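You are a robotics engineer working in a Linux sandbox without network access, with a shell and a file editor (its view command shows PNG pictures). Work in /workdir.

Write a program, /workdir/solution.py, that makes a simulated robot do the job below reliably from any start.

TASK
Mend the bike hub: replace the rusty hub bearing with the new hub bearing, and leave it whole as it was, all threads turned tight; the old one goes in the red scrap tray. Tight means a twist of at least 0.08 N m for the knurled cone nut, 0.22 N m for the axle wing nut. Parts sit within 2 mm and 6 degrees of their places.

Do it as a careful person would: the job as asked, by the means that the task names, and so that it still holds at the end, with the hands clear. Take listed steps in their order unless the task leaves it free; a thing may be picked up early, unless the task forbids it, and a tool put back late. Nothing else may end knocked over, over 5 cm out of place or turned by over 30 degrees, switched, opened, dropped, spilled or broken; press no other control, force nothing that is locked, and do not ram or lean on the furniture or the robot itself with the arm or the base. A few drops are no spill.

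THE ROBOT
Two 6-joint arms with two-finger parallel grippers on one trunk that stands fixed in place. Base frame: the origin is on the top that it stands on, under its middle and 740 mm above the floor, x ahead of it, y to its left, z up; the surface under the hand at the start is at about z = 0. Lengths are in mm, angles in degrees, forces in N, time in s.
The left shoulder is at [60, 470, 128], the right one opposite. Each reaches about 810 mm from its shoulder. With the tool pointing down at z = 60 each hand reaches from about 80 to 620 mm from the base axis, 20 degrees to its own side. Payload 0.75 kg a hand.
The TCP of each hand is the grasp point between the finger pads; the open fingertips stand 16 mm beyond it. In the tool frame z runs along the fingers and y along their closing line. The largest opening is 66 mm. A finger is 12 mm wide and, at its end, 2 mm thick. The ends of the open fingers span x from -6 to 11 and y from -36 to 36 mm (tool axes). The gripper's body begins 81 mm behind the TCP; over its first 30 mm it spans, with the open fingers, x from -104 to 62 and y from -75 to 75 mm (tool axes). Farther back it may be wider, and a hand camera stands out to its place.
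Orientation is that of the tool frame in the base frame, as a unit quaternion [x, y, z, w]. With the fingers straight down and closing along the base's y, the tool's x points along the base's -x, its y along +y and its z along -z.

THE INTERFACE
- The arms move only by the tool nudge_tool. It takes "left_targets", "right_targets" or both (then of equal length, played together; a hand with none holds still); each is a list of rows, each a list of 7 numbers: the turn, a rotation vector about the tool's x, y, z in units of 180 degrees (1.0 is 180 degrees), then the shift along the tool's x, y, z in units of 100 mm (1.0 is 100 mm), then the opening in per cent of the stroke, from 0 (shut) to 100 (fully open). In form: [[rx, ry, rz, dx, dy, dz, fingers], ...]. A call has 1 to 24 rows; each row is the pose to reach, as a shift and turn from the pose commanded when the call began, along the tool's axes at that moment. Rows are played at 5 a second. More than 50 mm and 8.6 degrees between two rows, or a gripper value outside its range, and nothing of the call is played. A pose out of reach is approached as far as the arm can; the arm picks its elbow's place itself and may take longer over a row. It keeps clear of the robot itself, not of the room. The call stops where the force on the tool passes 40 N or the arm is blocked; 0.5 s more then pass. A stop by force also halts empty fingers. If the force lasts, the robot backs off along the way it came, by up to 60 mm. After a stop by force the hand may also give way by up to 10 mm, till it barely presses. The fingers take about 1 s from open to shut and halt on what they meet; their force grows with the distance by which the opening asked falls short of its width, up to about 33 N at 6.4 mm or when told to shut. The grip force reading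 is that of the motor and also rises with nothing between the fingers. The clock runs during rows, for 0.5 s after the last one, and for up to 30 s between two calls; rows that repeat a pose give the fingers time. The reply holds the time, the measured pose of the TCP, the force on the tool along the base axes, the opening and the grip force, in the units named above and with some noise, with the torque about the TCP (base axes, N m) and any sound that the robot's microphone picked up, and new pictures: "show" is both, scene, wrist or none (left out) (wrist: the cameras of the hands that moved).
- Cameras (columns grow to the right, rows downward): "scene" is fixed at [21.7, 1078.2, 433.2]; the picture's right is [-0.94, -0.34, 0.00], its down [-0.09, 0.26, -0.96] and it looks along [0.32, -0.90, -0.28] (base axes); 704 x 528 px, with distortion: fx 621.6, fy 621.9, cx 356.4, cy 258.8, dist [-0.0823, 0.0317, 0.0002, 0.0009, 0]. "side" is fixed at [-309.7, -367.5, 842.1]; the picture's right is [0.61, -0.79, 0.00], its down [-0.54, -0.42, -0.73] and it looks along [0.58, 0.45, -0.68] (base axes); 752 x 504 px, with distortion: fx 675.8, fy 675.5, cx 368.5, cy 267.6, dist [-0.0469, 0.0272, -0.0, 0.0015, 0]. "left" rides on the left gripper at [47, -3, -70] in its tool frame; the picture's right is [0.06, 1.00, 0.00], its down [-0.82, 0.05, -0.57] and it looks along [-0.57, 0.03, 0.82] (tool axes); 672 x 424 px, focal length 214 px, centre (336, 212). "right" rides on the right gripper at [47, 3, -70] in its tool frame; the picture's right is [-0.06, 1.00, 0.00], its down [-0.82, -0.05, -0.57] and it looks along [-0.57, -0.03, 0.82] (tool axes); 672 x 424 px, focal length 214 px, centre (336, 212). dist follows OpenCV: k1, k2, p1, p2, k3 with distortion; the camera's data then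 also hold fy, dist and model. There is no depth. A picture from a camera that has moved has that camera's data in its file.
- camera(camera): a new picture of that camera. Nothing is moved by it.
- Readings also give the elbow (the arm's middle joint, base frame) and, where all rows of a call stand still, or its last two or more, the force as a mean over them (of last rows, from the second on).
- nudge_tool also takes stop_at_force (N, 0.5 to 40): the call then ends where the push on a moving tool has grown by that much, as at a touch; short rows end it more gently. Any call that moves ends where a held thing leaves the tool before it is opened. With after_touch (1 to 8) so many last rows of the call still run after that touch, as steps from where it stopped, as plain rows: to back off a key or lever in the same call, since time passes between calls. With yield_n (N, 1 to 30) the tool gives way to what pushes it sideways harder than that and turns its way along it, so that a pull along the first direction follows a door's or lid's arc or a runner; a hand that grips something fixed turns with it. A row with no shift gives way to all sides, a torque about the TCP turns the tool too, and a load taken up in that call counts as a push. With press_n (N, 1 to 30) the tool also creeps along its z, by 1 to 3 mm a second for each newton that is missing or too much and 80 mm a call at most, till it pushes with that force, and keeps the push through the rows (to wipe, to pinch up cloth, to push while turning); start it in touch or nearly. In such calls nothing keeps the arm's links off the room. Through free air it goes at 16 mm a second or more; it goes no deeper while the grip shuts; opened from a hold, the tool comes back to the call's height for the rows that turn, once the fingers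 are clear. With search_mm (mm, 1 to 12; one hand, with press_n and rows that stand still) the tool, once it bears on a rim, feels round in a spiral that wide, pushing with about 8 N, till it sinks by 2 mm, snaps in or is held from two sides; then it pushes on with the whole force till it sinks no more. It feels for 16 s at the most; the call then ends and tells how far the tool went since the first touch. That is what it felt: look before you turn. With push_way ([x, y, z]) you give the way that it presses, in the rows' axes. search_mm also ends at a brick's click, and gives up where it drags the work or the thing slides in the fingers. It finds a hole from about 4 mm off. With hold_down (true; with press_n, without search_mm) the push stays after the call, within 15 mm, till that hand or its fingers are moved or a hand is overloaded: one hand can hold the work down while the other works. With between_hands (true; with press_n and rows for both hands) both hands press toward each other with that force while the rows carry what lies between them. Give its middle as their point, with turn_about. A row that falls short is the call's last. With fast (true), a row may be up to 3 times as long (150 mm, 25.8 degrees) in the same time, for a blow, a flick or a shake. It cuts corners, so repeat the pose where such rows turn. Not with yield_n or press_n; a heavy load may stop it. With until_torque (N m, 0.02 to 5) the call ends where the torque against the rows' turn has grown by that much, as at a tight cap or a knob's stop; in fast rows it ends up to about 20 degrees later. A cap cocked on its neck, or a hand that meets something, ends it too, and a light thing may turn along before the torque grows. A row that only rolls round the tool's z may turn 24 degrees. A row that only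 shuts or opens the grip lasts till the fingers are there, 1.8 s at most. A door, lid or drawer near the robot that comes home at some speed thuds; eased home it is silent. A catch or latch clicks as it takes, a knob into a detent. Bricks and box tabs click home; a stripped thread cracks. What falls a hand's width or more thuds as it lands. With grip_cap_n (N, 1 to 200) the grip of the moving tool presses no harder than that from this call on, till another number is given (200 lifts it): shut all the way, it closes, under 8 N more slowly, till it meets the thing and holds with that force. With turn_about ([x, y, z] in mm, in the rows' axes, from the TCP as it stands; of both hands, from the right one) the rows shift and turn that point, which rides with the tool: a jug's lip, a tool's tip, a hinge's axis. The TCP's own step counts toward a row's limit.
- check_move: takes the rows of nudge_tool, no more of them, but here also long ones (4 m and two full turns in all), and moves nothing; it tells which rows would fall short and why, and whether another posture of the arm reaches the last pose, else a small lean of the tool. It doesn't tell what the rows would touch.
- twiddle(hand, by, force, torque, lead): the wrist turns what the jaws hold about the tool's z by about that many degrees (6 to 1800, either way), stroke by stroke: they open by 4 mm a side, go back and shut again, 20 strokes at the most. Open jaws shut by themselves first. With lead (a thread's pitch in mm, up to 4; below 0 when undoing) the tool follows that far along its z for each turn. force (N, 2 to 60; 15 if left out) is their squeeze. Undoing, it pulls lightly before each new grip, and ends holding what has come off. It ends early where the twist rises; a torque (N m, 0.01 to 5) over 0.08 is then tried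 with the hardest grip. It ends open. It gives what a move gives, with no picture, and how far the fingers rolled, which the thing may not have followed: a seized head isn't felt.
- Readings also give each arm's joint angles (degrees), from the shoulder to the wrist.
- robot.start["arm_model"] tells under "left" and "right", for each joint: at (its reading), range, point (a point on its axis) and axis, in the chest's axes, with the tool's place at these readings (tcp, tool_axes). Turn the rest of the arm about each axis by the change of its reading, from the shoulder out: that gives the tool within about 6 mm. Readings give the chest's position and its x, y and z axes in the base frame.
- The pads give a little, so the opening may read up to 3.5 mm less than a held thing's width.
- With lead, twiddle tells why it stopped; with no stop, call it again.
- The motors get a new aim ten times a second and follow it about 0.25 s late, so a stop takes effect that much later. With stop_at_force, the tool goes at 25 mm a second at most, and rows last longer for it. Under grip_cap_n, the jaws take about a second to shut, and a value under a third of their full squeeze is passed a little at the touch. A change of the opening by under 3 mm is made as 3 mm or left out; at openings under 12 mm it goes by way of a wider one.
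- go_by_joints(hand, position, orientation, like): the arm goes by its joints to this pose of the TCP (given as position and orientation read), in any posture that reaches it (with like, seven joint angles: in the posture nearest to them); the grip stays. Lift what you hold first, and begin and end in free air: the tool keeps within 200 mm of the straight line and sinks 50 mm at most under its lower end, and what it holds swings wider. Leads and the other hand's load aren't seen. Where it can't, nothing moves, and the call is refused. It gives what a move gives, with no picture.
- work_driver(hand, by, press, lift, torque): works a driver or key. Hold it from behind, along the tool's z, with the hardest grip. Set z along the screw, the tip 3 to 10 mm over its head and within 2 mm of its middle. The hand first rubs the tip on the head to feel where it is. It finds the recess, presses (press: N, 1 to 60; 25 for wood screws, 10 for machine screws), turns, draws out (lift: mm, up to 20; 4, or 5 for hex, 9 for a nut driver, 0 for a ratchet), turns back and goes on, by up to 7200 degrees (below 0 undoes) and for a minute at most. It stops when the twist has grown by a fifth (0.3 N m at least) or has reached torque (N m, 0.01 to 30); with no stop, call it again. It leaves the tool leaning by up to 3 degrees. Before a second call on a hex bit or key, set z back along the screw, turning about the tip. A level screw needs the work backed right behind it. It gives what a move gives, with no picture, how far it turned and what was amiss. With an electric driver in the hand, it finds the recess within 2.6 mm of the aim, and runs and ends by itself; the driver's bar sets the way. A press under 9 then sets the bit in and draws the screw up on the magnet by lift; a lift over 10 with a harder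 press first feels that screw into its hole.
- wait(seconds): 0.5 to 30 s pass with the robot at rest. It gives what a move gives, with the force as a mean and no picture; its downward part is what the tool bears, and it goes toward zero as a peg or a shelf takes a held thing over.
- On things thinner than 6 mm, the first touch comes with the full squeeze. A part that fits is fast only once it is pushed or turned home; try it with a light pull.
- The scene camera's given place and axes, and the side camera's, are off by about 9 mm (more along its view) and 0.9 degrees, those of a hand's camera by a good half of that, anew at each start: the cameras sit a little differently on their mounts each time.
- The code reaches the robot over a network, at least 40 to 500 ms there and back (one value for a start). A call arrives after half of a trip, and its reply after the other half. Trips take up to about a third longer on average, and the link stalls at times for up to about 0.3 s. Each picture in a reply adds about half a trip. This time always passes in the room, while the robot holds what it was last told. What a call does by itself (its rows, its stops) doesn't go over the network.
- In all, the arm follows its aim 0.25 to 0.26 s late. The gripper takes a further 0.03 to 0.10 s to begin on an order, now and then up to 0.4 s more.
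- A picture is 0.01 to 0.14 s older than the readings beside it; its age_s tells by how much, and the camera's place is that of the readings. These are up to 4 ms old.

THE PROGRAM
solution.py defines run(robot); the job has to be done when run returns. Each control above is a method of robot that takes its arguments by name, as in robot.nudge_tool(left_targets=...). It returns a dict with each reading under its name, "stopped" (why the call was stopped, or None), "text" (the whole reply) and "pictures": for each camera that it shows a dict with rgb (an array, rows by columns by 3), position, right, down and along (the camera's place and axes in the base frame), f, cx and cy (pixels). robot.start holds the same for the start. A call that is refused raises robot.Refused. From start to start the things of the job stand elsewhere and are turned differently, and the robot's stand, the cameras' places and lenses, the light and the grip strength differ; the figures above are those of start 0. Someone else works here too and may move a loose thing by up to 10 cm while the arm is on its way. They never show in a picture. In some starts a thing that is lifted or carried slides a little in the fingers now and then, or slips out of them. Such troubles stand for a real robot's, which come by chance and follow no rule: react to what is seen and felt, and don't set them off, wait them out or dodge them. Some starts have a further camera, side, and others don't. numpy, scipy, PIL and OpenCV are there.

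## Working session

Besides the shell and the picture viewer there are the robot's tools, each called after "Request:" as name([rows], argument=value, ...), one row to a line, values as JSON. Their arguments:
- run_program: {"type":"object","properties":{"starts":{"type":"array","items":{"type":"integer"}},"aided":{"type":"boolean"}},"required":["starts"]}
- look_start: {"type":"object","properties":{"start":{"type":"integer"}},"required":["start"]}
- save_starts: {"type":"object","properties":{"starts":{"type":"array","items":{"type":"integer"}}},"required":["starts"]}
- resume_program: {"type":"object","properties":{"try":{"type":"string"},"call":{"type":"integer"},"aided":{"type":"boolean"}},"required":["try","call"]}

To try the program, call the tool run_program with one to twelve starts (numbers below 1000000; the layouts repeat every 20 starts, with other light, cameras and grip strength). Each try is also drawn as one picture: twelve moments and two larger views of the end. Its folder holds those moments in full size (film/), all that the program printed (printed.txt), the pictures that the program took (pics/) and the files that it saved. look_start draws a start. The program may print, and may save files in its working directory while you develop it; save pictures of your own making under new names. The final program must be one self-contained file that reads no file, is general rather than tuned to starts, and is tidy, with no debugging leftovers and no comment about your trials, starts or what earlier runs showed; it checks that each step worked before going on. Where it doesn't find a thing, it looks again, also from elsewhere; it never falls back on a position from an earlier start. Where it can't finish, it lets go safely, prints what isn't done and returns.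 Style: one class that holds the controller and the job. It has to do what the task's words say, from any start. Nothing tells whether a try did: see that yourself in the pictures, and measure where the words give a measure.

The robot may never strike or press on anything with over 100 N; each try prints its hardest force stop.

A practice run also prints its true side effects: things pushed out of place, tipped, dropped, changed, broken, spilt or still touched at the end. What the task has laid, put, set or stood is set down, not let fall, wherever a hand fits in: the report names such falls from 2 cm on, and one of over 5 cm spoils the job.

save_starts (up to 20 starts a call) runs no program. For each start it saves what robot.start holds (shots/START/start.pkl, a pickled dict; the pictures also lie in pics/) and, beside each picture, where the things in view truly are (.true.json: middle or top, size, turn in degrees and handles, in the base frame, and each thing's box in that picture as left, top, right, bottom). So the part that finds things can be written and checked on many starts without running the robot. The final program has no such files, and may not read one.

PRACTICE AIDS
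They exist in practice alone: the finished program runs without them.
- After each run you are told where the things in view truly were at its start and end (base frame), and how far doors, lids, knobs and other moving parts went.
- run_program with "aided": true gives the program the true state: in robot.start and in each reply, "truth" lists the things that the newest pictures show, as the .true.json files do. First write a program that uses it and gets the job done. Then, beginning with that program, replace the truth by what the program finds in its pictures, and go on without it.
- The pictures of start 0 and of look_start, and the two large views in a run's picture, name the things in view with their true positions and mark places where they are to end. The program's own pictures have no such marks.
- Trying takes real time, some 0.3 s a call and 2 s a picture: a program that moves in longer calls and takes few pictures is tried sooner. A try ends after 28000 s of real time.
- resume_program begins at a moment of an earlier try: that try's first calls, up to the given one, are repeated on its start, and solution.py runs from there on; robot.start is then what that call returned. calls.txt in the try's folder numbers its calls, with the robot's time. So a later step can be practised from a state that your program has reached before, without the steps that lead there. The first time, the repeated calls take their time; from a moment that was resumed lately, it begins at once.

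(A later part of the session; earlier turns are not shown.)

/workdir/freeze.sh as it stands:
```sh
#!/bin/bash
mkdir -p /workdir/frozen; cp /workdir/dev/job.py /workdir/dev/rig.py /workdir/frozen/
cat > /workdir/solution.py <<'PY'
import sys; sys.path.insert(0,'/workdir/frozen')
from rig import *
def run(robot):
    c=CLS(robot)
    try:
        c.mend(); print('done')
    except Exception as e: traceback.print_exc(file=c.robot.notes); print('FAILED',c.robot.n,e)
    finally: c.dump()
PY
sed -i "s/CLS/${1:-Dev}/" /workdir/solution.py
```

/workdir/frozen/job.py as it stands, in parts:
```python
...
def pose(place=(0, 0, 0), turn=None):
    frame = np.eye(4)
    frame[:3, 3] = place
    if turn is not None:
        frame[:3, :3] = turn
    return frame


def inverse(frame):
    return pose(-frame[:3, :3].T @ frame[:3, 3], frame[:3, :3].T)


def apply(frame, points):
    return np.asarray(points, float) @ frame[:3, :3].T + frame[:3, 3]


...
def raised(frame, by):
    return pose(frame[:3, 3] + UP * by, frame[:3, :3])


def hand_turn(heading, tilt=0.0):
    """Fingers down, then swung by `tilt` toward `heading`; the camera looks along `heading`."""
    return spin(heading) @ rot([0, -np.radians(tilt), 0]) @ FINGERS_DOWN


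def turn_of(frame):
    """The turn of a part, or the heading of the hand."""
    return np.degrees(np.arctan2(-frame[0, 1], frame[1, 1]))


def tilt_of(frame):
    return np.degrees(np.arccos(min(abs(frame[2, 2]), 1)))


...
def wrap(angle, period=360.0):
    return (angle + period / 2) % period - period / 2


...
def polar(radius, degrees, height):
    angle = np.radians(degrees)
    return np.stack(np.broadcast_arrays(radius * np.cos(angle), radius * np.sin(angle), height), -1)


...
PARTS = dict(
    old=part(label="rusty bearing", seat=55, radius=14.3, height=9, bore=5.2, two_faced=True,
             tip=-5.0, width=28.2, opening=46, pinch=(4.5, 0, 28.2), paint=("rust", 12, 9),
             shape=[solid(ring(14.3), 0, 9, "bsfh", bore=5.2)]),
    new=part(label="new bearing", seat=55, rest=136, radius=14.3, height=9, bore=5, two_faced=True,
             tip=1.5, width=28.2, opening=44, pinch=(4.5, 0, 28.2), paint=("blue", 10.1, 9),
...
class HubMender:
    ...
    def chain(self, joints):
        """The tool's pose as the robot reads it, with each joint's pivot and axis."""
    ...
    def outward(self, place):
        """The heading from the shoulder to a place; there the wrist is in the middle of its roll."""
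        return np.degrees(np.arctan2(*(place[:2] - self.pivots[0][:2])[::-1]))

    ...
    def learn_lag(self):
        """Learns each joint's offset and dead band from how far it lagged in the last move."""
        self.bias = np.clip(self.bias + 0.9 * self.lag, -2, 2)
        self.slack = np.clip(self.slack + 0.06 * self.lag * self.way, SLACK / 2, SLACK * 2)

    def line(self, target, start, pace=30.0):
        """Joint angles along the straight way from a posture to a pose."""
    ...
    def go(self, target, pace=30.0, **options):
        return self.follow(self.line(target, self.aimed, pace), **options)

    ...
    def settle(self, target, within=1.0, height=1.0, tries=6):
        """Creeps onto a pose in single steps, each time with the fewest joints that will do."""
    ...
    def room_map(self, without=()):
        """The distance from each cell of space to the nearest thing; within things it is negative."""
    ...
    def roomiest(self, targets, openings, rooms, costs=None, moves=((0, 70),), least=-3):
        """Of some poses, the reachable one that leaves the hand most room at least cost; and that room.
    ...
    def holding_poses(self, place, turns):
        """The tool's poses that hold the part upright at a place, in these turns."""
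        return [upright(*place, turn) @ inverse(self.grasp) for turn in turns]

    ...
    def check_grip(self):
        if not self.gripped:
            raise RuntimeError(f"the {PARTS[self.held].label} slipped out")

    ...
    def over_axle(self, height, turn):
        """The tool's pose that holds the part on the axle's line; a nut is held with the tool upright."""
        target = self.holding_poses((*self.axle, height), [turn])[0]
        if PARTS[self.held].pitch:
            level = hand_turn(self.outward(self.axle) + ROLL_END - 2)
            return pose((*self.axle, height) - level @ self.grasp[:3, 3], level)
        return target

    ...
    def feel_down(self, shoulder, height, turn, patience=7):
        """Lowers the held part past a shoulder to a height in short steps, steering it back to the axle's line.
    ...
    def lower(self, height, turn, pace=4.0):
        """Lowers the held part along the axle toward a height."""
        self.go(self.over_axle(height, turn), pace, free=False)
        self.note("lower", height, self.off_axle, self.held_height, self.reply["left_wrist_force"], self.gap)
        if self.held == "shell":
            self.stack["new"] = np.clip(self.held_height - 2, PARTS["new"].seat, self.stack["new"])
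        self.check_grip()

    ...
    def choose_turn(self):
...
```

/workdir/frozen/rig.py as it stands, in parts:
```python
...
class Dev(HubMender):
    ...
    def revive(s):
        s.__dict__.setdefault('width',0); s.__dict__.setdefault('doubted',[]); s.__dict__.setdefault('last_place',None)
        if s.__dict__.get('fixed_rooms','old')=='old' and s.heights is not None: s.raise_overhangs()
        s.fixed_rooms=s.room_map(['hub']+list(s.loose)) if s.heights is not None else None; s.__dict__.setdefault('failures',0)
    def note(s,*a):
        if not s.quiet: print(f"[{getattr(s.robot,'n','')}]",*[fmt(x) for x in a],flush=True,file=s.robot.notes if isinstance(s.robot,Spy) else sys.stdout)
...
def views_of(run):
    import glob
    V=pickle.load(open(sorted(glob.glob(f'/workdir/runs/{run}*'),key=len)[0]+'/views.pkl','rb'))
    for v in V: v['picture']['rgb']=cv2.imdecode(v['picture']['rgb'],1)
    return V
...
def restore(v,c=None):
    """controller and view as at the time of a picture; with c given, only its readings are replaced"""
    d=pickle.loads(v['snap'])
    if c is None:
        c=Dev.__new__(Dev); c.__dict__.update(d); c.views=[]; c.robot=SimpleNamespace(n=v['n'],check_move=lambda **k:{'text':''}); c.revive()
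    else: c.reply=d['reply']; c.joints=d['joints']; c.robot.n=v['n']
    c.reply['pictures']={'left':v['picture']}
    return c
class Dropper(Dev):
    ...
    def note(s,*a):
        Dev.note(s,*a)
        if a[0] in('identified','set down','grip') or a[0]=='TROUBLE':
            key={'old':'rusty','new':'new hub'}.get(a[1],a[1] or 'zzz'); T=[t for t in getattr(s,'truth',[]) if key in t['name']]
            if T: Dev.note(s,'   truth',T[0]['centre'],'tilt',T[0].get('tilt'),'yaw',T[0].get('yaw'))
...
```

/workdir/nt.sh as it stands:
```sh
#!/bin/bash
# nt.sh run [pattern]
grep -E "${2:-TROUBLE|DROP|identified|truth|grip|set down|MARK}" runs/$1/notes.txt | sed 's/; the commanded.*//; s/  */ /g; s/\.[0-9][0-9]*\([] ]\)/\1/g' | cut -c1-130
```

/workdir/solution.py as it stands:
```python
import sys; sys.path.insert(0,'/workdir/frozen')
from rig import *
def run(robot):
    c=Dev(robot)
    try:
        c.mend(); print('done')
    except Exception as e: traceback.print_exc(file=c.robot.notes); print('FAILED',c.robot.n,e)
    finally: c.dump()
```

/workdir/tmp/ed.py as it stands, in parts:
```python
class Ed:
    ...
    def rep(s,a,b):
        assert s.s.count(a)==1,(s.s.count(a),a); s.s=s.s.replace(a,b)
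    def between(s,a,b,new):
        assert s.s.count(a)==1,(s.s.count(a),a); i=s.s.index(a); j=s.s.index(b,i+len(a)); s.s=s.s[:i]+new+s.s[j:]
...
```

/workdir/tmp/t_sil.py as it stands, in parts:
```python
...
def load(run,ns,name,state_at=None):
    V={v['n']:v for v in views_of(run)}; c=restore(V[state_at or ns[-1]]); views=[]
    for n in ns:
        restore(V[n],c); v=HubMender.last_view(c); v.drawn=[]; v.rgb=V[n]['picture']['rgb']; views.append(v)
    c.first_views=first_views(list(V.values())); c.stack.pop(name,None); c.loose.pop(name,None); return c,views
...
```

```bash
cd /workdir; sed -n '/MARK install sprocket 346/,/MARK install cone/p' runs/046_start116/notes.txt | grep -v calibrate | sed 's/  */ /g' | cut -c1-140 | head -90; cat > tmp/t_f.py <<'E'
import sys,glob,pickle,numpy as np
for d in sorted(glob.glob('runs/'+sys.argv[1]+'*')):
    L=pickle.load(open(d+'/log.pkl','rb')); F=[(np.linalg.norm(r['left_wrist_force']),n) for n,k,kw,r in L if 'left_wrist_force' in r]
    M=[(int(l.split()[4]),l.split()[2]+' '+l.split()[3]) for l in open(d+'/notes.txt') if 'MARK' in l]
    best={}
    for f,n in F:
        m=([x for k,x in M if k<n] or ['survey'])[-1]
        if f>best.get(m,(0,0))[0]: best[m]=(round(f),n)
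    print(d[5:],{k:v for k,v in best.items() if v[0]>20})
E
python3 tmp/t_f.py 046; python3 tmp/t_f.py 043
```

```text
[346] MARK install sprocket 346 t 578.60 wall 848 cpu 25
[347] grip sprocket usual -119.28 0.00 0.00 25.17
[350] match sprocket [ 26.97 168.41 1.09] -59.17 [-0.11 0.07 0.36 -0.11 -0.07 0.1 ] 0.86 1.00
[352] match sprocket [ 27.05 168.36 0.97] -59.28 [ 0.09 0.05 -0.13 -0.13 -0.11 -0.11] 0.83 1.00
[356] held sprocket [ 2.68 0.06 20.44] [ 0.06 0.01 -0.09 -0.32 -0.26 -0.03] 0.90 42.00
[360] held sprocket [ 2.66 0.05 20.5 ] [ 0.06 -0.01 -0.15 -0.2 -0.25 -0.06] 0.89 42.00
[363] held sprocket [ 2.72 0.06 20.34] [ 0.04 0.05 0.01 -0.04 -0.16 -0. ] 0.85 42.00
[367] aimed [ 0.32 -0.59] 131.52 0.28
[368] feel [ 0.48 -1.15] 129.05 [-1.2, 2.6, 2.5] 42.00 0
[369] feel [ 0.63 -1.15] 128.96 [1.0, 0.9, 10.4] 42.00 0
[370] feel [ 0.14 -0.96] 129.10 [3.2, -9.9, 3.6] 42.00 0
[371] feel [ 0.09 -0.88] 128.91 [-0.7, 0.0, 6.8] 42.00 0
[372] feel [ 0.09 -0.87] 128.83 [0.7, -1.0, 9.8] 42.00 0
[373] feel [ 0.09 -0.87] 128.83 [0.8, -1.9, 10.7] 42.00 0
[374] feel [ 0.09 -0.87] 128.83 [0.3, -0.4, 9.8] 42.00 0
[375] feel [ 0.08 -0.88] 128.83 [1.0, -0.5, 10.2] 42.00 0
[376] feel [ 0.08 -0.88] 128.83 [1.1, -0.9, 8.8] 42.00 0
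[377] feel [ 0.08 -0.76] 128.88 [0.2, -0.4, 9.9] 42.00 0
[378] feel [ 0.67 -0.23] 128.97 [0.9, -0.3, 9.6] 42.00 1
[379] feel [ 0.61 -0.47] 129.05 [2.0, -2.4, 9.7] 42.00 1
[380] feel [ 0.63 -0.38] 129.04 [3.2, -2.2, 9.1] 42.00 1
[381] feel [ 0.55 -0.37] 129.04 [1.5, 0.7, 6.0] 42.00 1
[382] feel [ 0.5 -0.4] 129.05 [2.1, 0.0, 6.5] 42.00 1
[383] feel [ 0.43 -0.39] 129.04 [1.2, -0.5, 6.6] 42.00 1
[384] feel [ 0.42 -0.4 ] 129.04 [1.9, -1.3, 8.3] 42.00 1
[385] feel [ 0.42 -0.4 ] 129.04 [2.2, -1.8, 7.2] 42.00 1
[386] feel [ 0.42 -0.38] 128.96 [0.9, 2.3, 6.4] 42.00 1
[387] feel [ 0.33 -0.38] 128.96 [2.6, -0.5, 7.6] 42.00 1
[388] feel [ 0.33 -0.38] 128.96 [2.3, -2.2, 7.8] 42.00 1
[389] feel [ 0.23 -0.34] 128.91 [2.5, -2.2, 8.3] 42.00 1
[390] feel [ 0.23 -0.25] 128.91 [1.5, -0.6, 11.3] 42.00 1
[391] feel [ 0.23 -0.25] 128.91 [1.2, -1.4, 11.1] 42.00 1
[392] feel [ 0.23 -0.25] 128.91 [1.3, -1.5, 6.2] 42.00 1
[393] feel [ 0.23 -0.34] 128.91 [0.6, 1.5, 7.3] 42.00 1
[393] TROUBLE sprocket the sprocket does not go on
[394] lifted 192.29 [0.8, -1.5, -6.2] 42.00
[395] held sprocket [ 2.78 0.05 20.48] [ 0. 0.1 -0.13 0.35 0.12 -0.09] 0.90 42.00
[395] MARK install sprocket 395 t 635.80 wall 972 cpu 27
[396] held sprocket [ 2.78 0.05 20.47] [ 0. 0.1 -0.13 0.36 0.13 -0.09] 0.90 42.00
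[398] held sprocket [ 2.74 0.03 20.55] [ 0.01 0.05 -0.2 0.61 0.23 -0.02] 0.90 42.00
[400] held sprocket [ 2.73 0.03 20.54] [ 0.01 0.05 -0.19 0.67 0.28 -0.06] 0.90 42.00
[401] aimed [-0.68 0.33] 131.56 0.15
[402] feel [-0.46 1.1 ] 128.43 [0.1, -0.5, 5.5] 42.00 1
[403] feel [0.03 0.34] 127.97 [0.4, 1.6, 13.6] 42.00 1
[404] feel [0.21 0.5 ] 127.97 [1.0, -2.2, 14.5] 42.00 1
[405] feel [0.25 0.5 ] 127.91 [-0.2, 4.6, 11.0] 42.00 1
[406] feel [0.26 0.5 ] 127.91 [-0.4, 3.2, 11.4] 42.00 1
[407] feel [0.26 0.5 ] 127.91 [0.4, 2.7, 10.8] 42.00 1
[408] feel [0.25 0.41] 127.91 [0.0, 3.8, 12.1] 42.00 1
[409] feel [0.34 0.41] 127.92 [-0.5, 4.4, 10.5] 42.00 1
[410] feel [0.25 0.41] 127.91 [0.8, -1.7, 12.9] 42.00 1
[411] feel [0.26 0.41] 127.91 [1.2, -1.1, 12.0] 42.00 1
[412] feel [0.27 0.34] 127.79 [1.9, -0.7, 11.7] 42.00 1
[413] feel [0.27 0.34] 127.79 [-0.2, 0.0, 11.8] 42.00 1
[414] feel [0.27 0.34] 127.79 [0.3, 0.4, 12.0] 42.00 1
[415] feel [0.27 0.34] 127.79 [0.0, -0.2, 12.2] 42.00 1
[416] feel [0.27 0.34] 127.79 [0.6, 0.6, 12.1] 42.00 1
[417] feel [0.27 0.34] 127.79 [-0.2, 0.1, 12.5] 42.00 1
[418] feel [0.27 0.34] 127.79 [1.2, 0.4, 11.9] 42.00 1
[419] feel [0.27 0.34] 127.79 [0.3, 0.7, 12.3] 42.00 1
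[420] feel [0.26 0.35] 127.71 [-0.2, 0.8, 10.9] 42.00 1
[421] feel [0.26 0.35] 127.71 [1.0, 1.2, 10.9] 42.00 1
[422] feel [0.35 0.36] 127.73 [0.7, 0.8, 11.0] 42.00 1
[423] feel [-0.84 0.83] 123.99 [0.2, -0.8, 4.9] 42.00 1
[424] lower 113 [ 0.32 -0.11] 116.16 [-0.4, 0.5, 15.0] 42.00
[427] match sprocket [140.21 198.22 116.96] 127.91 [ 0.11 0.17 -1.04 -0.02 0.03 0.11] 0.87 1.00
[427] seat sprocket 116.96
[427] MARK install cone 427 t 672.70 wall 1061 cpu 28
046_start114 {'remove wing': (22, 82), 'remove shell': (30, 214), 'install shell': (32, 343), 'install cone': (25, 407), 'install wing': (29, 612)}
046_start115 {'survey': (22, 13), 'remove shell': (21, 244), 'remove old': (24, 271), 'install shell': (34, 360), 'install cone': (28, 428), 'install wing': (25, 625)}
046_start116 {'install shell': (31, 343), 'install cone': (27, 458)}
046_start117 {'install shell': (31, 336)}
046_start118 {'remove old': (28, 208), 'install shell': (24, 295), 'install cone': (21, 346), 'install wing': (32, 520)}
046_start119 {'install shell': (33, 304), 'install cone': (23, 370)}
043_start104 {'remove shell': (29, 203), 'remove old': (22, 216), 'install shell': (28, 313), 'install cone': (21, 367)}
043_start105 {'remove old': (24, 216), 'install shell': (30, 301), 'install wing': (22, 559)}
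043_start106 {'survey': (24, 14), 'remove shell': (22, 220), 'remove old': (27, 273), 'install new': (27, 307), 'install shell': (24, 342), 'install wing': (21, 549)}
043_start108 {'remove cone': (24, 170), 'remove old': (22, 256), 'install shell': (35, 325), 'install cone': (22, 377), 'install wing': (24, 599)}
043_start110 {'remove old': (26, 209), 'install shell': (33, 301), 'install cone': (24, 361), 'install wing': (23, 549)}
043_start112 {'remove old': (31, 226), 'install shell': (27, 313), 'install cone': (21, 381), 'install wing': (28, 612)}
```

```bash
cd /workdir; sed -n '211,216p' runs/046_start114/trace.txt | cut -c1-230; echo; sed -n '336,344p' runs/046_start114/trace.txt | cut -c1-200; echo; sed -n '610,613p' runs/046_start114/trace.txt | cut -c1-230;  sed -n '518,521p' runs/046_start118/trace.txt | cut -c1-230
```

```text
211 nudge_tool t=372.3 w=478 {'left_targets': 1} p=[259.9, 97.8, 134.4] F=[0.3, -0.1, 5.0] M=[-0.1, 0.12, 0.03] gap=33.1,32.9 q=[62.0, 14.2, 0.0, 89.3, -0.5, 76.6, -21.8] []
212 nudge_tool t=376.6 w=485 {'left_targets': 18} p=[259.7, 96.7, 267.0] F=[-6.7, 12.3, -10.5] M=[-0.18, -0.22, 0.05] gap=33.1,33.2 q=[62.1, 14.0, 0.0, 64.1, -0.6, 102.0, -22.2] []
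213 nudge_tool t=377.4 w=487 {'left_targets': 1, 'show': 'wrist'} p=[259.7, 96.6, 267.0] F=[-5.6, 11.0, -9.3] M=[-0.23, -0.21, 0.04] gap=33.1,32.9 q=[62.1, 14.0, 0.0, 64.1, -0.5, 102.0, -22.2] []
214 nudge_tool t=381.1 w=493 {'left_targets': 12} p=[388.6, 33.3, 110.7] F=[18.2, -24.1, 0.4] M=[0.16, 0.21, -0.03] gap=33.1,33.2 q=[53.2, 43.6, 0.0, 45.2, -0.3, 92.3, -3.1] []
215 nudge_tool t=382.1 w=495 {'left_targets': 1, 'show': 'wrist'} p=[388.5, 33.3, 110.9] F=[17.7, -22.8, 1.2] M=[0.14, 0.26, -0.01] gap=33.1,32.7 q=[53.2, 43.6, 0.0, 45.2, -0.3, 92.3, -3.1] []
216 nudge_tool t=383.7 w=498 {'left_targets': 4} p=[387.9, 34.6, 80.3] F=[6.9, -8.2, 0.3] M=[0.17, 0.23, 0.07] gap=33.1,32.9 q=[53.2, 43.3, 0.0, 51.5, -0.4, 86.0, -4.2] []

336 nudge_tool t=614.8 w=834 {'left_targets': 4} p=[260.2, 96.5, 149.0] F=[-3.1, 5.7, 24.8] M=[0.4, 0.34, 0.02] gap=33.1,33.1 q=[62.0, 12.3, 0.0, 89.3, -0.5, 76.2, -21.1] []
337 nudge_tool t=615.8 w=838 {'left_targets': 2} p=[260.1, 96.6, 146.4] F=[-3.8, 4.7, 24.3] M=[0.43, 0.42, -0.04] gap=33.1,33.0 q=[62.0, 12.4, 0.0, 89.6, -0.5, 75.8, -21.2] []
338 nudge_tool t=616.9 w=843 {'left_targets': 2} p=[260.5, 96.5, 143.3] F=[-4.1, 5.8, 24.6] M=[0.33, 0.37, 0.05] gap=33.1,33.1 q=[62.0, 12.5, 0.0, 90.0, -0.5, 75.3, -21.2] []
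339 nudge_tool t=618.0 w=846 {'left_targets': 2} p=[260.5, 96.7, 142.4] F=[-3.1, 4.7, 25.1] M=[0.42, 0.49, 0.0] gap=33.1,32.8 q=[62.0, 12.5, 0.0, 90.2, -0.5, 75.0, -21.2] []
340 nudge_tool t=619.0 w=850 {'left_targets': 2} p=[260.5, 96.5, 138.5] F=[-4.9, 8.1, 23.9] M=[0.35, 0.42, 0.04] gap=33.1,32.9 q=[62.0, 12.9, 0.0, 90.4, -0.5, 74.8, -21.2] []
341 nudge_tool t=620.1 w=854 {'left_targets': 2} p=[260.6, 96.7, 134.7] F=[-4.0, 7.0, 24.8] M=[0.39, 0.41, 0.04] gap=33.1,33.6 q=[62.0, 13.1, 0.0, 90.9, -0.5, 74.1, -21.2] []
342 nudge_tool t=621.1 w=857 {'left_targets': 2} p=[260.6, 96.6, 132.8] F=[-3.4, 7.6, 28.2] M=[0.35, 0.51, 0.03] gap=33.1,33.2 q=[62.0, 13.2, 0.0, 91.1, -0.5, 73.8, -21.2] []
343 nudge_tool t=622.2 w=861 {'left_targets': 2} p=[260.6, 96.6, 132.8] F=[-3.7, 7.7, 30.4] M=[0.49, 0.52, 0.02] gap=33.1,33.3 q=[62.0, 13.2, 0.0, 91.1, -0.5, 73.8, -21.2] []
344 nudge_tool t=623.3 w=863 {'left_targets': 2} p=[260.8, 96.1, 133.2] F=[-1.3, 3.4, -4.5] M=[-0.19, -0.21, 0.01] gap=50.0,0.0 q=[62.1, 13.2, 0.0, 91.1, -0.8, 73.7, -21.0] []

610 nudge_tool t=1042.5 w=1475 {'left_targets': 15} p=[237.3, 39.2, 250.2] F=[1.9, -3.9, -2.1] M=[0.23, 0.17, 0.0] gap=65.9,0.0 q=[68.1, 11.1, 0.0, 72.7, -1.0, 81.3, 1.4] []
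611 nudge_tool t=1043.3 w=1476 {'left_targets': 1, 'show': 'wrist'} p=[237.3, 39.1, 250.5] F=[2.2, -3.9, -2.6] M=[0.22, 0.14, -0.05] gap=65.9,0.2 q=[68.1, 11.1, 0.0, 72.6, -1.0, 81.3, 1.5] []
612 nudge_tool t=1045.5 w=1479 {'left_targets': 7} p=[269.2, -40.4, 146.0] F=[9.8, -27.3, 4.9] M=[0.23, 0.15, 0.02] gap=65.9,0.0 q=[67.9, 46.8, 0.0, 32.4, -0.5, 101.5, 0.8] []
613 nudge_tool t=1046.4 w=1480 {'left_targets': 1, 'show': 'wrist'} p=[269.2, -40.3, 146.1] F=[9.8, -26.7, 5.5] M=[0.25, 0.15, -0.02] gap=65.9,0.1 q=[67.9, 46.8, 0.0, 32.5, -0.5, 101.5, 0.8] []
518 nudge_tool t=871.1 w=1255 {'left_targets': 13} p=[212.3, -40.7, 248.2] F=[-3.4, 13.5, -4.9] M=[0.25, 0.2, -0.05] gap=65.9,0.0 q=[74.6, 18.5, 0.0, 64.7, -3.3, 72.1, 2.9] []
519 nudge_tool t=871.9 w=1256 {'left_targets': 1, 'show': 'wrist'} p=[212.3, -40.9, 248.3] F=[-3.6, 12.7, -4.1] M=[0.25, 0.16, -0.02] gap=65.9,0.1 q=[74.6, 18.5, 0.0, 64.7, -3.3, 72.1, 2.9] []
520 nudge_tool t=873.9 w=1259 {'left_targets': 6} p=[231.6, -110.2, 145.2] F=[8.4, -30.2, 6.0] M=[0.25, 0.22, -0.01] gap=65.9,0.0 q=[74.4, 46.4, 0.0, 34.8, -2.5, 84.3, 2.2] []
521 nudge_tool t=874.7 w=1260 {'left_targets': 1, 'show': 'wrist'} p=[231.6, -110.1, 145.4] F=[8.7, -28.3, 4.3] M=[0.22, 0.16, 0.0] gap=65.9,0.0 q=[74.4, 46.3, 0.0, 34.8, -2.5, 84.2, 2.2] []
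```

```bash
cd /workdir; cat > tmp/t_f2.py <<'E'
import sys,glob,pickle,numpy as np
R=[]
for d in sorted(glob.glob('runs/04[1236]*')):
    try: L=pickle.load(open(d+'/log.pkl','rb'))
    except Exception: continue
    for n,k,kw,r in L:
        if 'left_wrist_force' in r and 'left_targets' in kw:
            R.append((r['left_joint angles'][3],np.linalg.norm(r['left_wrist_force']),np.hypot(*r['left_wrist_force'][:2]),n,d[5:],r['stopped']))
            if r['stopped'] and 'torque' not in r['stopped']: print(d,n,r['stopped'][:90],r['left_joint angles'])
A=np.array([r[:3] for r in R])
for a in (20,26,30,34,38,42,46,50,55,60,70):
    s=A[(A[:,0]>=a)&(A[:,0]<a+(4 if a<50 else 5))]
    if len(s): print(a,len(s),np.percentile(s[:,1],[50,90,100]).round())
E
python3 tmp/t_f2.py
```

```text
runs/041_start100 79 stopped in row 4 (left hand): the held thing left the tool; the commanded pose is now the  [62.3, 11.3, 0.0, 82.0, 0.8, 84.4, 155.2]
runs/041_start100 220 stopped in row 17 (left hand): the held thing left the tool; the commanded pose is now the [75.1, -1.4, 0.0, 119.4, -40.8, 39.3, 72.1]
runs/041_start101 79 stopped in row 3 (left hand): the held thing left the tool; the commanded pose is now the  [72.9, -3.1, 0.0, 100.7, -3.5, 83.9, 161.5]
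runs/041_start101 229 stopped in row 2 (left hand): the force on the tool passed its limit at 40 N (the readings [70.3, -11.2, 0.0, 147.9, -3.9, 45.2, -95.2]
runs/041_start103 244 stopped in row 9 (left hand): the held thing left the tool; the commanded pose is now the  [90.7, -7.0, 0.0, 124.4, -42.8, 42.4, 76.3]
runs/041_start103 494 stopped in row 4 (left hand): the held thing left the tool; the commanded pose is now the  [75.6, 3.9, 0.0, 91.2, -0.1, 81.9, -161.7]
runs/041_start107 71 stopped in row 4 (left hand): the held thing left the tool; the commanded pose is now the  [65.6, -0.7, 0.0, 97.6, -0.4, 82.7, 156.3]
runs/041_start107 525 stopped in row 3 (left hand): the held thing left the tool; the commanded pose is now the  [65.6, -1.1, 0.0, 95.3, -0.3, 84.8, -161.4]
runs/041_start109 213 stopped in row 13 (left hand): the held thing left the tool; the commanded pose is now the [85.2, -7.6, 0.0, 129.7, -39.2, 37.6, 76.0]
runs/041_start109 454 stopped in row 1 (left hand): the held thing left the tool; the commanded pose is now the  [71.9, 2.8, 0.0, 92.8, 5.7, 84.6, -161.6]
runs/041_start111 87 stopped in row 14 (left hand): the held thing left the tool; the commanded pose is now the [78.5, -9.8, 0.0, 102.7, 1.3, 88.3, 75.4]
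runs/041_start111 244 stopped in row 5 (left hand): the force on the tool passed its limit at 40 N (the readings [81.8, 11.4, 0.0, 94.1, -28.4, 104.8, -1.8]
runs/042_start101 75 stopped in row 3 (left hand): the held thing left the tool; the commanded pose is now the  [72.9, -2.9, 0.0, 100.4, -3.4, 84.3, 161.3]
runs/043_start104 465 stopped in row 4 (left hand): the held thing left the tool; the commanded pose is now the  [68.4, -1.0, 0.0, 98.3, -5.5, 79.1, -160.9]
runs/043_start105 74 stopped in row 4 (left hand): the held thing left the tool; the commanded pose is now the  [52.6, -4.6, 0.0, 101.5, 3.2, 82.3, 147.6]
runs/046_start117 479 stopped in row 3 (left hand): the held thing left the tool; the commanded pose is now the  [60.2, -8.8, 0.0, 107.0, -2.2, 83.5, -161.9]
20 21 [13. 21. 23.]
26 2 [13. 22. 25.]
30 17 [22. 27. 29.]
34 41 [19. 30. 34.]
38 54 [22. 27. 33.]
42 78 [12. 25. 30.]
46 51 [ 7. 12. 26.]
50 151 [11. 22. 27.]
55 95 [11. 21. 25.]
60 108 [10. 20. 24.]
70 344 [ 8. 16. 21.]
```

```bash
cd /workdir; cat > tmp/t_s.py <<'E'
import sys; sys.path.insert(0,'/workdir/dev')
from rig import *
c=restore(views_of('046_start114')[20]); print(c.pivots, c.home_tool[:3,3])
for q1 in (20,45):
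  for e in (23,30,38,45,50,60):
    j=np.array([60,q1,e,0,90,0.]); T=c.chain(j)[0]; w=apply(T@inverse(c.home_tool),c.pivots[4]); print(q1,e,np.linalg.norm(w-c.chain(j)[1][1]).round(),np.linalg.norm(w-c.pivots[1]).round(),np.linalg.norm(w-c.pivots[0]).round())
E
python3 tmp/t_s.py
```

```text
[[ 60.  470.1  79.9]
 [ 60.  470.1 127.9]
 [ 84.1 451.9 432.3]
 [235.8 337.2 494.4]
 [311.6 279.9 525.5]
 [310.5 280.9 420.7]] [309.6 281.7 325.7]
20 23 603.0 603.0 642.0
20 30 598.0 598.0 635.0
20 38 589.0 589.0 625.0
20 45 580.0 580.0 613.0
20 50 572.0 572.0 603.0
20 60 552.0 552.0 580.0
45 23 603.0 603.0 627.0
45 30 598.0 598.0 619.0
45 38 589.0 589.0 608.0
45 45 580.0 580.0 596.0
45 50 572.0 572.0 585.0
45 60 552.0 552.0 562.0
```

```bash
cd /workdir; cat > tmp/e15.py <<'E'
import sys; sys.path.insert(0,'/workdir/tmp')
from ed import Ed
with Ed() as e:
    e.rep('REACH = 740.0\n','REACH, EASY_REACH = 740.0, 575.0\n')
    e.rep('''    def reach(self, target):
''','''    def stretch(self, target):
        """How far a pose takes the wrist beyond an easy reach; there the joints' friction reads as a large force."""
        wrist = apply(target @ inverse(self.home_tool), self.pivots[4])
        return max(np.linalg.norm(wrist - self.pivots[1]) - EASY_REACH, 0)

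    def reach(self, target):
''')
    e.rep('''        for tilt, back in ((0, 0), (15, 85), (25, 150), (35, 220)):
            above = pose(polar(-back, heading, height) + [*place, 0], hand_turn(heading, tilt))
            joints = self.reach(above)
''','''        poses = [pose(polar(-back, heading, height) + [*place, 0], hand_turn(heading, tilt))
                 for tilt, back in ((0, 0), (15, 85), (25, 150), (35, 220))]
        for above in sorted(poses, key=self.stretch):
            joints = self.reach(above)
''')
    e.rep('''        rolls = np.array([wrap(turn_of(target) - self.outward(target[:3, 3]) - 100 * self.failures) for target in targets])
        costs = 0.02 * np.abs(rolls) + ([0.25 * tilt_of(target) for target in targets] if costs is None else costs)
''','''        costs = np.array([0.25 * tilt_of(target) for target in targets] if costs is None else costs, float)
        for index, target in enumerate(targets):
            roll = wrap(turn_of(target) - self.outward(target[:3, 3]) - 100 * self.failures)
            costs[index] += 0.02 * abs(roll) + 0.5 * self.stretch(raised(target, 25))
''')
    e.rep('''        self.turns, self.loose, self.tight = {}, {}, set()
''','''        self.turns, self.first_turns, self.loose, self.tight = {}, {}, {}, set()
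''')
    e.rep('''            self.turns[name] = turn_of(frame)
            return frame[2, 3]
''','''            self.turns[name] = turn_of(frame)
            self.first_turns.setdefault(name, self.turns[name])
            return frame[2, 3]
''')
    e.between('    def choose_turn(self):','        if target is None:\n            raise RuntimeError("the axle is out of reach")\n        return turn_of(target @ self.grasp)','''    def choose_turn(self):
        """The turn in which the held part goes on. Shell and sprocket have to mesh, if possible as they first stood."""
        name, turns, costs = self.held, np.arange(0, 360, 15), None
        if name in ("shell", "sprocket"):
            turns = (self.first_turns["sprocket"] if name == "shell" else self.turns["shell"]) + np.arange(0, 360, 120)
            costs = 8 * (np.abs(wrap(turns - self.first_turns[name])) > 60) * (self.failures < 2)
        target, _ = self.roomiest(self.holding_poses((*self.axle, max(PARTS[name].seat, 100)), turns),
                                  PARTS[name].opening, self.room_map(["hub"]), costs)
''')
    e.between('    def feel_down(','    def lower(self','''    def feel_down(self, shoulder, height, turn, patience=8):
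        """Lowers the held part past a shoulder to a height in short steps, steering it back to the axle's line.

        If it stays blocked, it is lifted and tried a little aside, in a spiral, as long as its patience lasts.
        """
        stalls, tries = 0, self.failures
        for _ in range(12 + 4 * patience):
            aside, twist = polar(0.8 * np.sqrt(tries), 137.5 * tries, 0), turn + 4 * np.sin(2 * tries)
            if stalls > 1 and patience:
                lifted, stalls = pose(aside) @ self.over_axle(self.held_height + 2.5, twist), 0
                self.go(lifted, 4, free=False)
                self.settle(lifted, 0.6, 1.5, 3)
            before, self.aimed = self.held_height, self.joints.copy()
            steer = aside + (aside - [*self.off_axle, 0]) * (1.0 if stalls else 0.2)
            self.go(pose(steer) @ self.over_axle(before - 3.5, twist), 4, free=False)
            self.note("feel", self.off_axle, self.held_height, self.reply["left_wrist_force"], self.gap, tries)
            self.check_grip()
            if self.held_height < height:
                return True
            touching = self.held_height < shoulder + 1.5 or self.reply["left_wrist_force"][2] > 7
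            if not touching:
                self.learn_lag()
            stalls = stalls + 1 if touching and before - self.held_height < 0.8 else 0
            centred = np.linalg.norm(self.off_axle - aside[:2]) < 0.8
            tries += stalls > 1 and (centred or tries > 0 and patience > 0)
            if tries > self.failures + patience:
                break
        return False

''')
E
cat tmp/ed.py; python3 tmp/e15.py; grep -n "def choose_turn" -A 14 dev/job.py; sed -i "s/s.__dict__.setdefault('width',0);/s.__dict__.setdefault('width',0); s.__dict__.setdefault('first_turns',dict(shell=0,sprocket=0));/" dev/rig.py
```

```text
class Ed:
    def __init__(s,p='/workdir/dev/job.py'): s.p=p; s.s=open(p).read()
    def rep(s,a,b):
        assert s.s.count(a)==1,(s.s.count(a),a); s.s=s.s.replace(a,b)
    def between(s,a,b,new):
        assert s.s.count(a)==1,(s.s.count(a),a); i=s.s.index(a); j=s.s.index(b,i+len(a)); s.s=s.s[:i]+new+s.s[j:]
    def __enter__(s): return s
    def __exit__(s,t,*a):
        if t is None: open(s.p,'w').write(s.s)
1718:    def choose_turn(self):
1719-        """The turn in which the held part goes on. Shell and sprocket have to mesh, if possible as they first stood."""
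1720-        name, turns, costs = self.held, np.arange(0, 360, 15), None
1721-        if name in ("shell", "sprocket"):
1722-            turns = (self.first_turns["sprocket"] if name == "shell" else self.turns["shell"]) + np.arange(0, 360, 120)
1723-            costs = 8 * (np.abs(wrap(turns - self.first_turns[name])) > 60) * (self.failures < 2)
1724-        target, _ = self.roomiest(self.holding_poses((*self.axle, max(PARTS[name].seat, 100)), turns),
1725-                                  PARTS[name].opening, self.room_map(["hub"]), costs)
1726-        if target is None:
1727-            raise RuntimeError("the axle is out of reach")
1728-        return turn_of(target @ self.grasp)
1729-
1730-    def slide_on(self):
1731-        """Slides the held part down the axle; the shell drives the bearing home before it."""
1732-        name, this, turn = self.held, PARTS[self.held], self.choose_turn()
```

```bash
cd /workdir; cat > tmp/e16.py <<'E'
import sys; sys.path.insert(0,'/workdir/tmp')
from ed import Ed
with Ed() as e:
    e.rep('''            aside, twist = polar(0.8 * np.sqrt(tries), 137.5 * tries, 0), turn + 4 * np.sin(2 * tries)
''','''            ring_step = max(tries - 1, 0)
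            aside, twist = polar(0.8 * np.sqrt(ring_step), 137.5 * ring_step, 0), turn + 4 * np.sin(2 * ring_step)
''')
    e.rep('''            centred = np.linalg.norm(self.off_axle - aside[:2]) < 0.8
            tries += stalls > 1 and (centred or tries > 0 and patience > 0)
''','''            tries += stalls > 1 and (patience > 0 or np.linalg.norm(self.off_axle - aside[:2]) < 0.8)
''')
E
python3 tmp/e16.py; ./freeze.sh Dropper
```

```text
(no output)
```

Request:
run_program(starts=[213,205,200], aided=true)

```text
start 213: the program ran to its end; ended at 1426 s after 895 calls; force stops 0; side effects: bh shell on the floor; bh rusty was dropped, not set down; bh cone was dropped, not set down; bh shell was dropped, not set down; picture: runs/047_start213/film.png
truly, at the start (base frame, mm): new hub bearing middle [195.0, 68.0, 5.0], turned 75.0 degrees; flanged hub shell middle [210.0, 150.0, 93.0], turned -90.0 degrees; three-lug sprocket middle [210.0, 150.0, 123.0], turned -90.0 degrees; axle spacer middle [210.0, 150.0, 150.0], turned -90.0 degrees; knurled cone nut middle [210.0, 150.0, 137.0], turned -90.0 degrees; axle wing nut middle [210.0, 150.0, 166.0], turned -90.0 degrees; scrap top [257.0, -42.0, 4.0], turned -172.0 degrees; bike hub leaflet middle [432.0, 463.0, 133.0], turned -89.0 degrees; red scrap tray middle [257.0, -42.0, 13.0], turned -172.0 degrees; chain oil bottle middle [630.0, -390.0, 80.0], turned -106.0 degrees
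truly, at the end (base frame, mm): new hub bearing middle [210.0, 150.0, 139.0], turned -179.0 degrees; flanged hub shell middle [701.0, 695.0, -712.0], turned 83.0 degrees; three-lug sprocket middle [431.0, 136.0, 6.0], turned -90.0 degrees; axle spacer middle [338.0, 117.0, 6.0], turned 176.0 degrees; knurled cone nut middle [210.0, 272.0, 8.0], turned -157.0 degrees; axle wing nut middle [80.0, 145.0, 7.0], turned -154.0 degrees; rusty hub bearing middle [258.0, -39.0, 9.0], turned -117.0 degrees; scrap top [257.0, -42.0, 4.0], turned -171.0 degrees; bike hub leaflet middle [432.0, 463.0, 133.0], turned -89.0 degrees; red scrap tray middle [257.0, -42.0, 13.0], turned -171.0 degrees; chain oil bottle middle [630.0, -390.0, 80.0], turned -106.0 degrees
Gave up, as the hub shell is out of reach. Not done: install hub shell, install sprocket, install cone nut, install spacer, install wing nut, check scrap rusty bearing.
done

start 205: the program ran to its end; ended at 2086 s after 1075 calls; force stops 0; side effects: bh shell was dropped, not set down; bh cone was dropped, not set down; bh sprocket was dropped, not set down; picture: runs/047_start205/film.png
truly, at the start (base frame, mm): new hub bearing middle [176.0, 149.0, 5.0], turned -136.0 degrees; flanged hub shell middle [260.0, 200.0, 93.0], turned -90.0 degrees; three-lug sprocket middle [260.0, 200.0, 123.0], turned -90.0 degrees; axle spacer middle [260.0, 200.0, 150.0], turned -90.0 degrees; knurled cone nut middle [260.0, 200.0, 137.0], turned -90.0 degrees; axle wing nut middle [260.0, 200.0, 166.0], turned -90.0 degrees; scrap top [212.0, -24.0, 4.0], turned -42.0 degrees; bike hub leaflet middle [560.0, 450.0, 133.0], turned -90.0 degrees
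truly, at the end (base frame, mm): 
Gave up, as the sprocket is out of reach. Not done: install sprocket, install cone nut, install spacer, install wing nut, check scrap rusty bearing.
done

start 200: the program ran to its end; ended at 1857 s after 789 calls; force stops 0; side effects: none; picture: runs/047_start200/film.png
truly, at the start (base frame, mm): new hub bearing middle [209.0, 139.0, 5.0], turned 115.0 degrees; flanged hub shell middle [260.0, 100.0, 93.0], turned -90.0 degrees; three-lug sprocket middle [260.0, 100.0, 123.0], turned -90.0 degrees; axle spacer middle [260.0, 100.0, 150.0], turned -90.0 degrees; knurled cone nut middle [260.0, 100.0, 137.0], turned -90.0 degrees; axle wing nut middle [260.0, 100.0, 166.0], turned -90.0 degrees; scrap top [255.0, -190.0, 4.0], turned -90.0 degrees; red scrap tray middle [255.0, -190.0, 13.0], turned -90.0 degrees; bike hub leaflet middle [571.0, 400.0, 133.0], turned -104.0 degrees
truly, at the end (base frame, mm): 
Gave up, as the hub shell is not where it was. Not done: remove hub shell, remove rusty bearing, install new bearing, install hub shell, install sprocket, install cone nut, install spacer, install wing nut, check scrap rusty bearing.
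done
```

```bash
cd /workdir; ./nt.sh 047_start213 'TROUBLE|DROP|identified|truth|grip ' | head -90
```

```text
[82] DROP wing [ -1 -2 -11 ] [214 146 178]
[84] TROUBLE wing dropped for practice
[84] truth [209.0, 150.0, 200] tilt 1 yaw 89.00
[112] identified wing [ 84 120 7] 120 0 0.46
[112] truth [77.0, 120.0, 7] tilt 98 yaw 60.00
[113] grip wing rough -30 0 120 21.84
[113] truth [77.0, 120.0, 7] tilt 98 yaw 60.00
[129] truth [63.0, 165.0, 47] tilt 98 yaw 119.00
[160] identified wing [ 72 163 7] 98 0 0.49
[160] truth [64.0, 165.0, 7] tilt 98 yaw 120.00
[161] grip wing turning -151 13 85 17.39
[161] truth [64.0, 165.0, 7] tilt 98 yaw 120.00
[181] truth [103.0, 166.0, 52] tilt 30 yaw -119.00
[185] grip spacer -60 0 91.35
[185] truth [210.0, 150.0, 150] tilt 0 yaw -90.00
[195] DROP spacer [-4 5 -9] [212 154 177]
[197] TROUBLE spacer dropped for practice
[197] truth [210.0, 150.0, 195] tilt 0 yaw -90.00
[218] identified spacer [160 144 5] 0 0 0.67
[218] truth [151.0, 147.0, 6] tilt 180 yaw -3.00
[218] grip spacer usual -15 38 38 9.46
[218] truth [151.0, 147.0, 6] tilt 180 yaw -3.00
[234] truth [338.0, 115.0, 51] tilt 179 yaw 176.00
[282] DROP cone [-8 1 -7] [208 152 179]
[284] TROUBLE cone dropped for practice
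[284] truth [210.0, 151.0, 196] tilt 0 yaw -16.00
[306] identified cone [ 50 250 16] 111 0 0.33
[306] truth [42.0, 252.0, 17] tilt 111 yaw 116.00
[306] grip cone turning 39 48 65 15.16
[306] truth [42.0, 252.0, 17] tilt 111 yaw 116.00
[323] truth [207.0, 272.0, 54] tilt 20 yaw -158.00
[327] grip sprocket -60 0 91.17
[327] truth [210.0, 150.0, 123] tilt 0 yaw -89.00
[337] DROP sprocket [-0 3 -9] [216 153 178]
[339] TROUBLE sprocket dropped for practice
[339] truth [210.0, 150.0, 195] tilt 0 yaw -89.00
[359] identified sprocket [217 157 128] 30 0 0.33
[359] truth [209.0, 158.0, 129] tilt 30 yaw -108.00
[359] grip sprocket usual 32 30 0 38.64
[359] truth [209.0, 158.0, 129] tilt 30 yaw -108.00
[373] truth [436.0, 134.0, 47] tilt 1 yaw -90.00
[376] grip shell -90 0 96.35
[376] truth [210.0, 149.0, 93] tilt 0 yaw -88.00
[388] DROP shell [ 0 4 -3] [218 151 181]
[390] TROUBLE shell dropped for practice
[390] truth [210.0, 150.0, 224] tilt 0 yaw -88.00
[394] grip shell 12 0 65.01
[394] truth [210.0, 151.0, 93] tilt 0 yaw -66.00
[410] truth [96.0, 56.0, 74] tilt 1 yaw -29.00
[417] grip old -90 38 51.39
[417] truth [210.0, 150.0, 60] tilt 0 yaw -90.00
[430] grip old -90 38 51.59
[430] truth [210.0, 150.0, 91] tilt 0 yaw -90.00
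[443] grip old -75 38 60.99
[443] truth [210.0, 150.0, 125] tilt 1 yaw -89.00
[456] DROP old on the way [266 -38 138]
[458] TROUBLE old dropped for practice
[458] truth [210.0, 147.0, 190] tilt 1 yaw -89.00
[468] identified old [263 -34 8] 0 0 0.58
[468] truth [257.0, -34.0, 9] tilt 0 yaw -102.00
[470] grip old usual 90 0 0 20.93
[470] truth [257.0, -34.0, 9] tilt 0 yaw -102.00
[485] truth [257.0, -38.0, 58] tilt 1 yaw -117.00
[488] grip new usual -75 0 0 11.28
[488] truth [195.0, 68.0, 5] tilt 0 yaw 75.00
[498] DROP new on the way [204 66 85]
[500] TROUBLE new dropped for practice
[500] truth [198.0, 67.0, 35] tilt 0 yaw 75.00
[517] identified new [204 67 4 ] 0 0 0.72
[517] truth [197.0, 68.0, 5] tilt 0 yaw 75.00
[517] grip new usual -75 0 0 12.01
[517] truth [197.0, 68.0, 5] tilt 0 yaw 75.00
[540] grip shell usual -110 0 0 30.49
[540] truth [98.0, 53.0, 36] tilt 0 yaw -30.00
[554] DROP shell on the way [104 54 198]
[556] TROUBLE shell dropped for practice
[556] truth [98.0, 54.0, 64] tilt 0 yaw -30.00
[603] TROUBLE shell the hub shell was not found
[603] truth [701.0, 695.0, -712] tilt 90 yaw 83.00
[654] identified shell [-47 442 28 ] 90 0 0.28
[654] truth [701.0, 695.0, -712] tilt 90 yaw 83.00
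[658] identified shell [ 35 397 36. ] 0 0 0.18
[658] truth [701.0, 695.0, -712] tilt 90 yaw 83.00
[766] TROUBLE shell the hub shell is out of reach
[766] truth [701.0, 695.0, -712] tilt 90 yaw 83.00
[772] identified shell [-68 589 36. ] 0 0 0.36
[772] truth [701.0, 695.0, -712] tilt 90 yaw 83.00
[776] identified shell [-121 74 36. ] 180 0 0.20
[776] truth [701.0, 695.0, -712] tilt 90 yaw 83.00
[776] TROUBLE shell the hub shell is out of reach
```

```bash
cd /workdir; ./nt.sh 047_start200 'TROUBLE|DROP|identified|truth|grip ' | head -90
```

```text
[90] DROP wing [ 0 3 -14] [252 102 174]
[92] TROUBLE wing dropped for practice
[92] truth [259.0, 100.0, 199] tilt 1 yaw -90.00
[114] identified wing [216 323 9] 0 0 0.51
[114] truth [224.0, 323.0, 10] tilt 0 yaw -67.00
[114] grip wing usual 112 0 0 36.48
[114] truth [224.0, 323.0, 10] tilt 0 yaw -67.00
[127] truth [295.0, 244.0, 47] tilt 1 yaw -120.00
[130] grip spacer -60 0 134.02
[130] truth [260.0, 100.0, 150] tilt 0 yaw -90.00
[140] DROP spacer [ -3 2 -12] [247 102 171]
[142] TROUBLE spacer dropped for practice
[142] truth [260.0, 101.0, 194] tilt 1 yaw -90.00
[166] identified spacer [ 9 237 6] 0 0 0.75
[166] truth [260.0, 101.0, 194] tilt 1 yaw -90.00
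[166] grip spacer usual 0 0 0 29.53
[166] truth [260.0, 101.0, 194] tilt 1 yaw -90.00
[186] truth [164.0, 17.0, 47] tilt 179 yaw 120.00
[242] DROP cone [ 1 -5 -8] [254 94 177 ]
[244] TROUBLE cone dropped for practice
[244] truth [260.0, 100.0, 137] tilt 0 yaw -90.00
[266] identified cone [246 6 6 ] 0 0 0.86
[266] truth [260.0, 100.0, 137] tilt 0 yaw -90.00
[266] grip cone usual -135 0 0 6.29
[266] truth [260.0, 100.0, 137] tilt 0 yaw -90.00
[283] truth [260.0, 100.0, 137] tilt 0 yaw -90.00
[286] grip sprocket -60 0 118.62
[286] truth [260.0, 100.0, 123] tilt 0 yaw -90.00
[298] DROP sprocket [ -3 -1 -12 ] [249 96 171]
[300] TROUBLE sprocket dropped for practice
[300] truth [260.0, 100.0, 123] tilt 0 yaw -90.00
[320] identified sprocket [249 95 130] 23 0 0.33
[320] truth [260.0, 100.0, 123] tilt 0 yaw -90.00
[320] grip sprocket usual 38 23 0 115.94
[320] truth [260.0, 100.0, 123] tilt 0 yaw -90.00
[337] truth [260.0, 100.0, 123] tilt 0 yaw -90.00
[341] grip shell -90 0 113.34
[341] truth [260.0, 100.0, 93] tilt 0 yaw -90.00
[351] DROP shell [-0 7 -8] [246 105 174]
[353] TROUBLE shell dropped for practice
[353] truth [260.0, 100.0, 93] tilt 0 yaw -90.00
[373] identified shell [225 311 28 ] 90 0 0.26
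[373] truth [260.0, 100.0, 93] tilt 0 yaw -90.00
[403] grip shell usual 81 52 38 15.38
[403] truth [260.0, 100.0, 93] tilt 0 yaw -90.00
[405] TROUBLE shell the hub shell is not where it was
[405] truth [260.0, 100.0, 93] tilt 0 yaw -90.00
[421] identified shell [225 312 28 ] 90 0 0.27
[421] truth [260.0, 100.0, 93] tilt 0 yaw -90.00
[454] grip shell usual 80 52 38 16.15
[454] truth [260.0, 100.0, 93] tilt 0 yaw -90.00
[457] TROUBLE shell the hub shell is not where it was
[457] truth [260.0, 100.0, 93] tilt 0 yaw -90.00
[473] identified shell [225 312 28 ] 90 0 0.26
[473] truth [260.0, 100.0, 93] tilt 0 yaw -90.00
[510] grip shell usual -101 44 46 15.43
[510] truth [260.0, 100.0, 93] tilt 0 yaw -90.00
[515] TROUBLE shell the hub shell is not where it was
[515] truth [260.0, 100.0, 93] tilt 0 yaw -90.00
[530] identified shell [225 312 28 ] 90 0 0.26
[530] truth [260.0, 100.0, 93] tilt 0 yaw -90.00
[569] identified shell [ 5 -13 41] 54 0 0.32
[569] truth [260.0, 100.0, 93] tilt 0 yaw -90.00
[569] TROUBLE shell the hub shell is out of reach
[569] truth [260.0, 100.0, 93] tilt 0 yaw -90.00
[575] identified shell [-104 428 28 ] 90 0 0.25
[575] truth [260.0, 100.0, 93] tilt 0 yaw -90.00
[581] identified shell [-68 275 28 ] 90 0 0.05
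[581] truth [260.0, 100.0, 93] tilt 0 yaw -90.00
[619] identified shell [226 312 28 ] 90 0 0.26
[619] truth [260.0, 100.0, 93] tilt 0 yaw -90.00
[619] grip shell usual 80 52 38 15.80
[619] truth [260.0, 100.0, 93] tilt 0 yaw -90.00
[621] TROUBLE shell the hub shell is not where it was
[621] truth [260.0, 100.0, 93] tilt 0 yaw -90.00
[637] identified shell [225 312 28 ] 90 0 0.26
[637] truth [260.0, 100.0, 93] tilt 0 yaw -90.00
[674] grip shell turning -100 50 40 23.03
[674] truth [260.0, 100.0, 93] tilt 0 yaw -90.00
[694] truth [260.0, 100.0, 93] tilt 0 yaw -90.00
[701] identified shell [385 -52 28 ] 90 0 0.21
[701] truth [260.0, 100.0, 93] tilt 0 yaw -90.00
[703] identified shell [385 -42 40] 59 0 0.15
[703] truth [260.0, 100.0, 93] tilt 0 yaw -90.00
[740] grip shell usual -28 52 38 24.82
[740] truth [260.0, 100.0, 93] tilt 0 yaw -90.00
[743] TROUBLE shell the hub shell is not where it was
[743] truth [260.0, 100.0, 93] tilt 0 yaw -90.00
[749] identified shell [384 -49 28 ] 90 0 0.23
[749] truth [260.0, 100.0, 93] tilt 0 yaw -90.00
```

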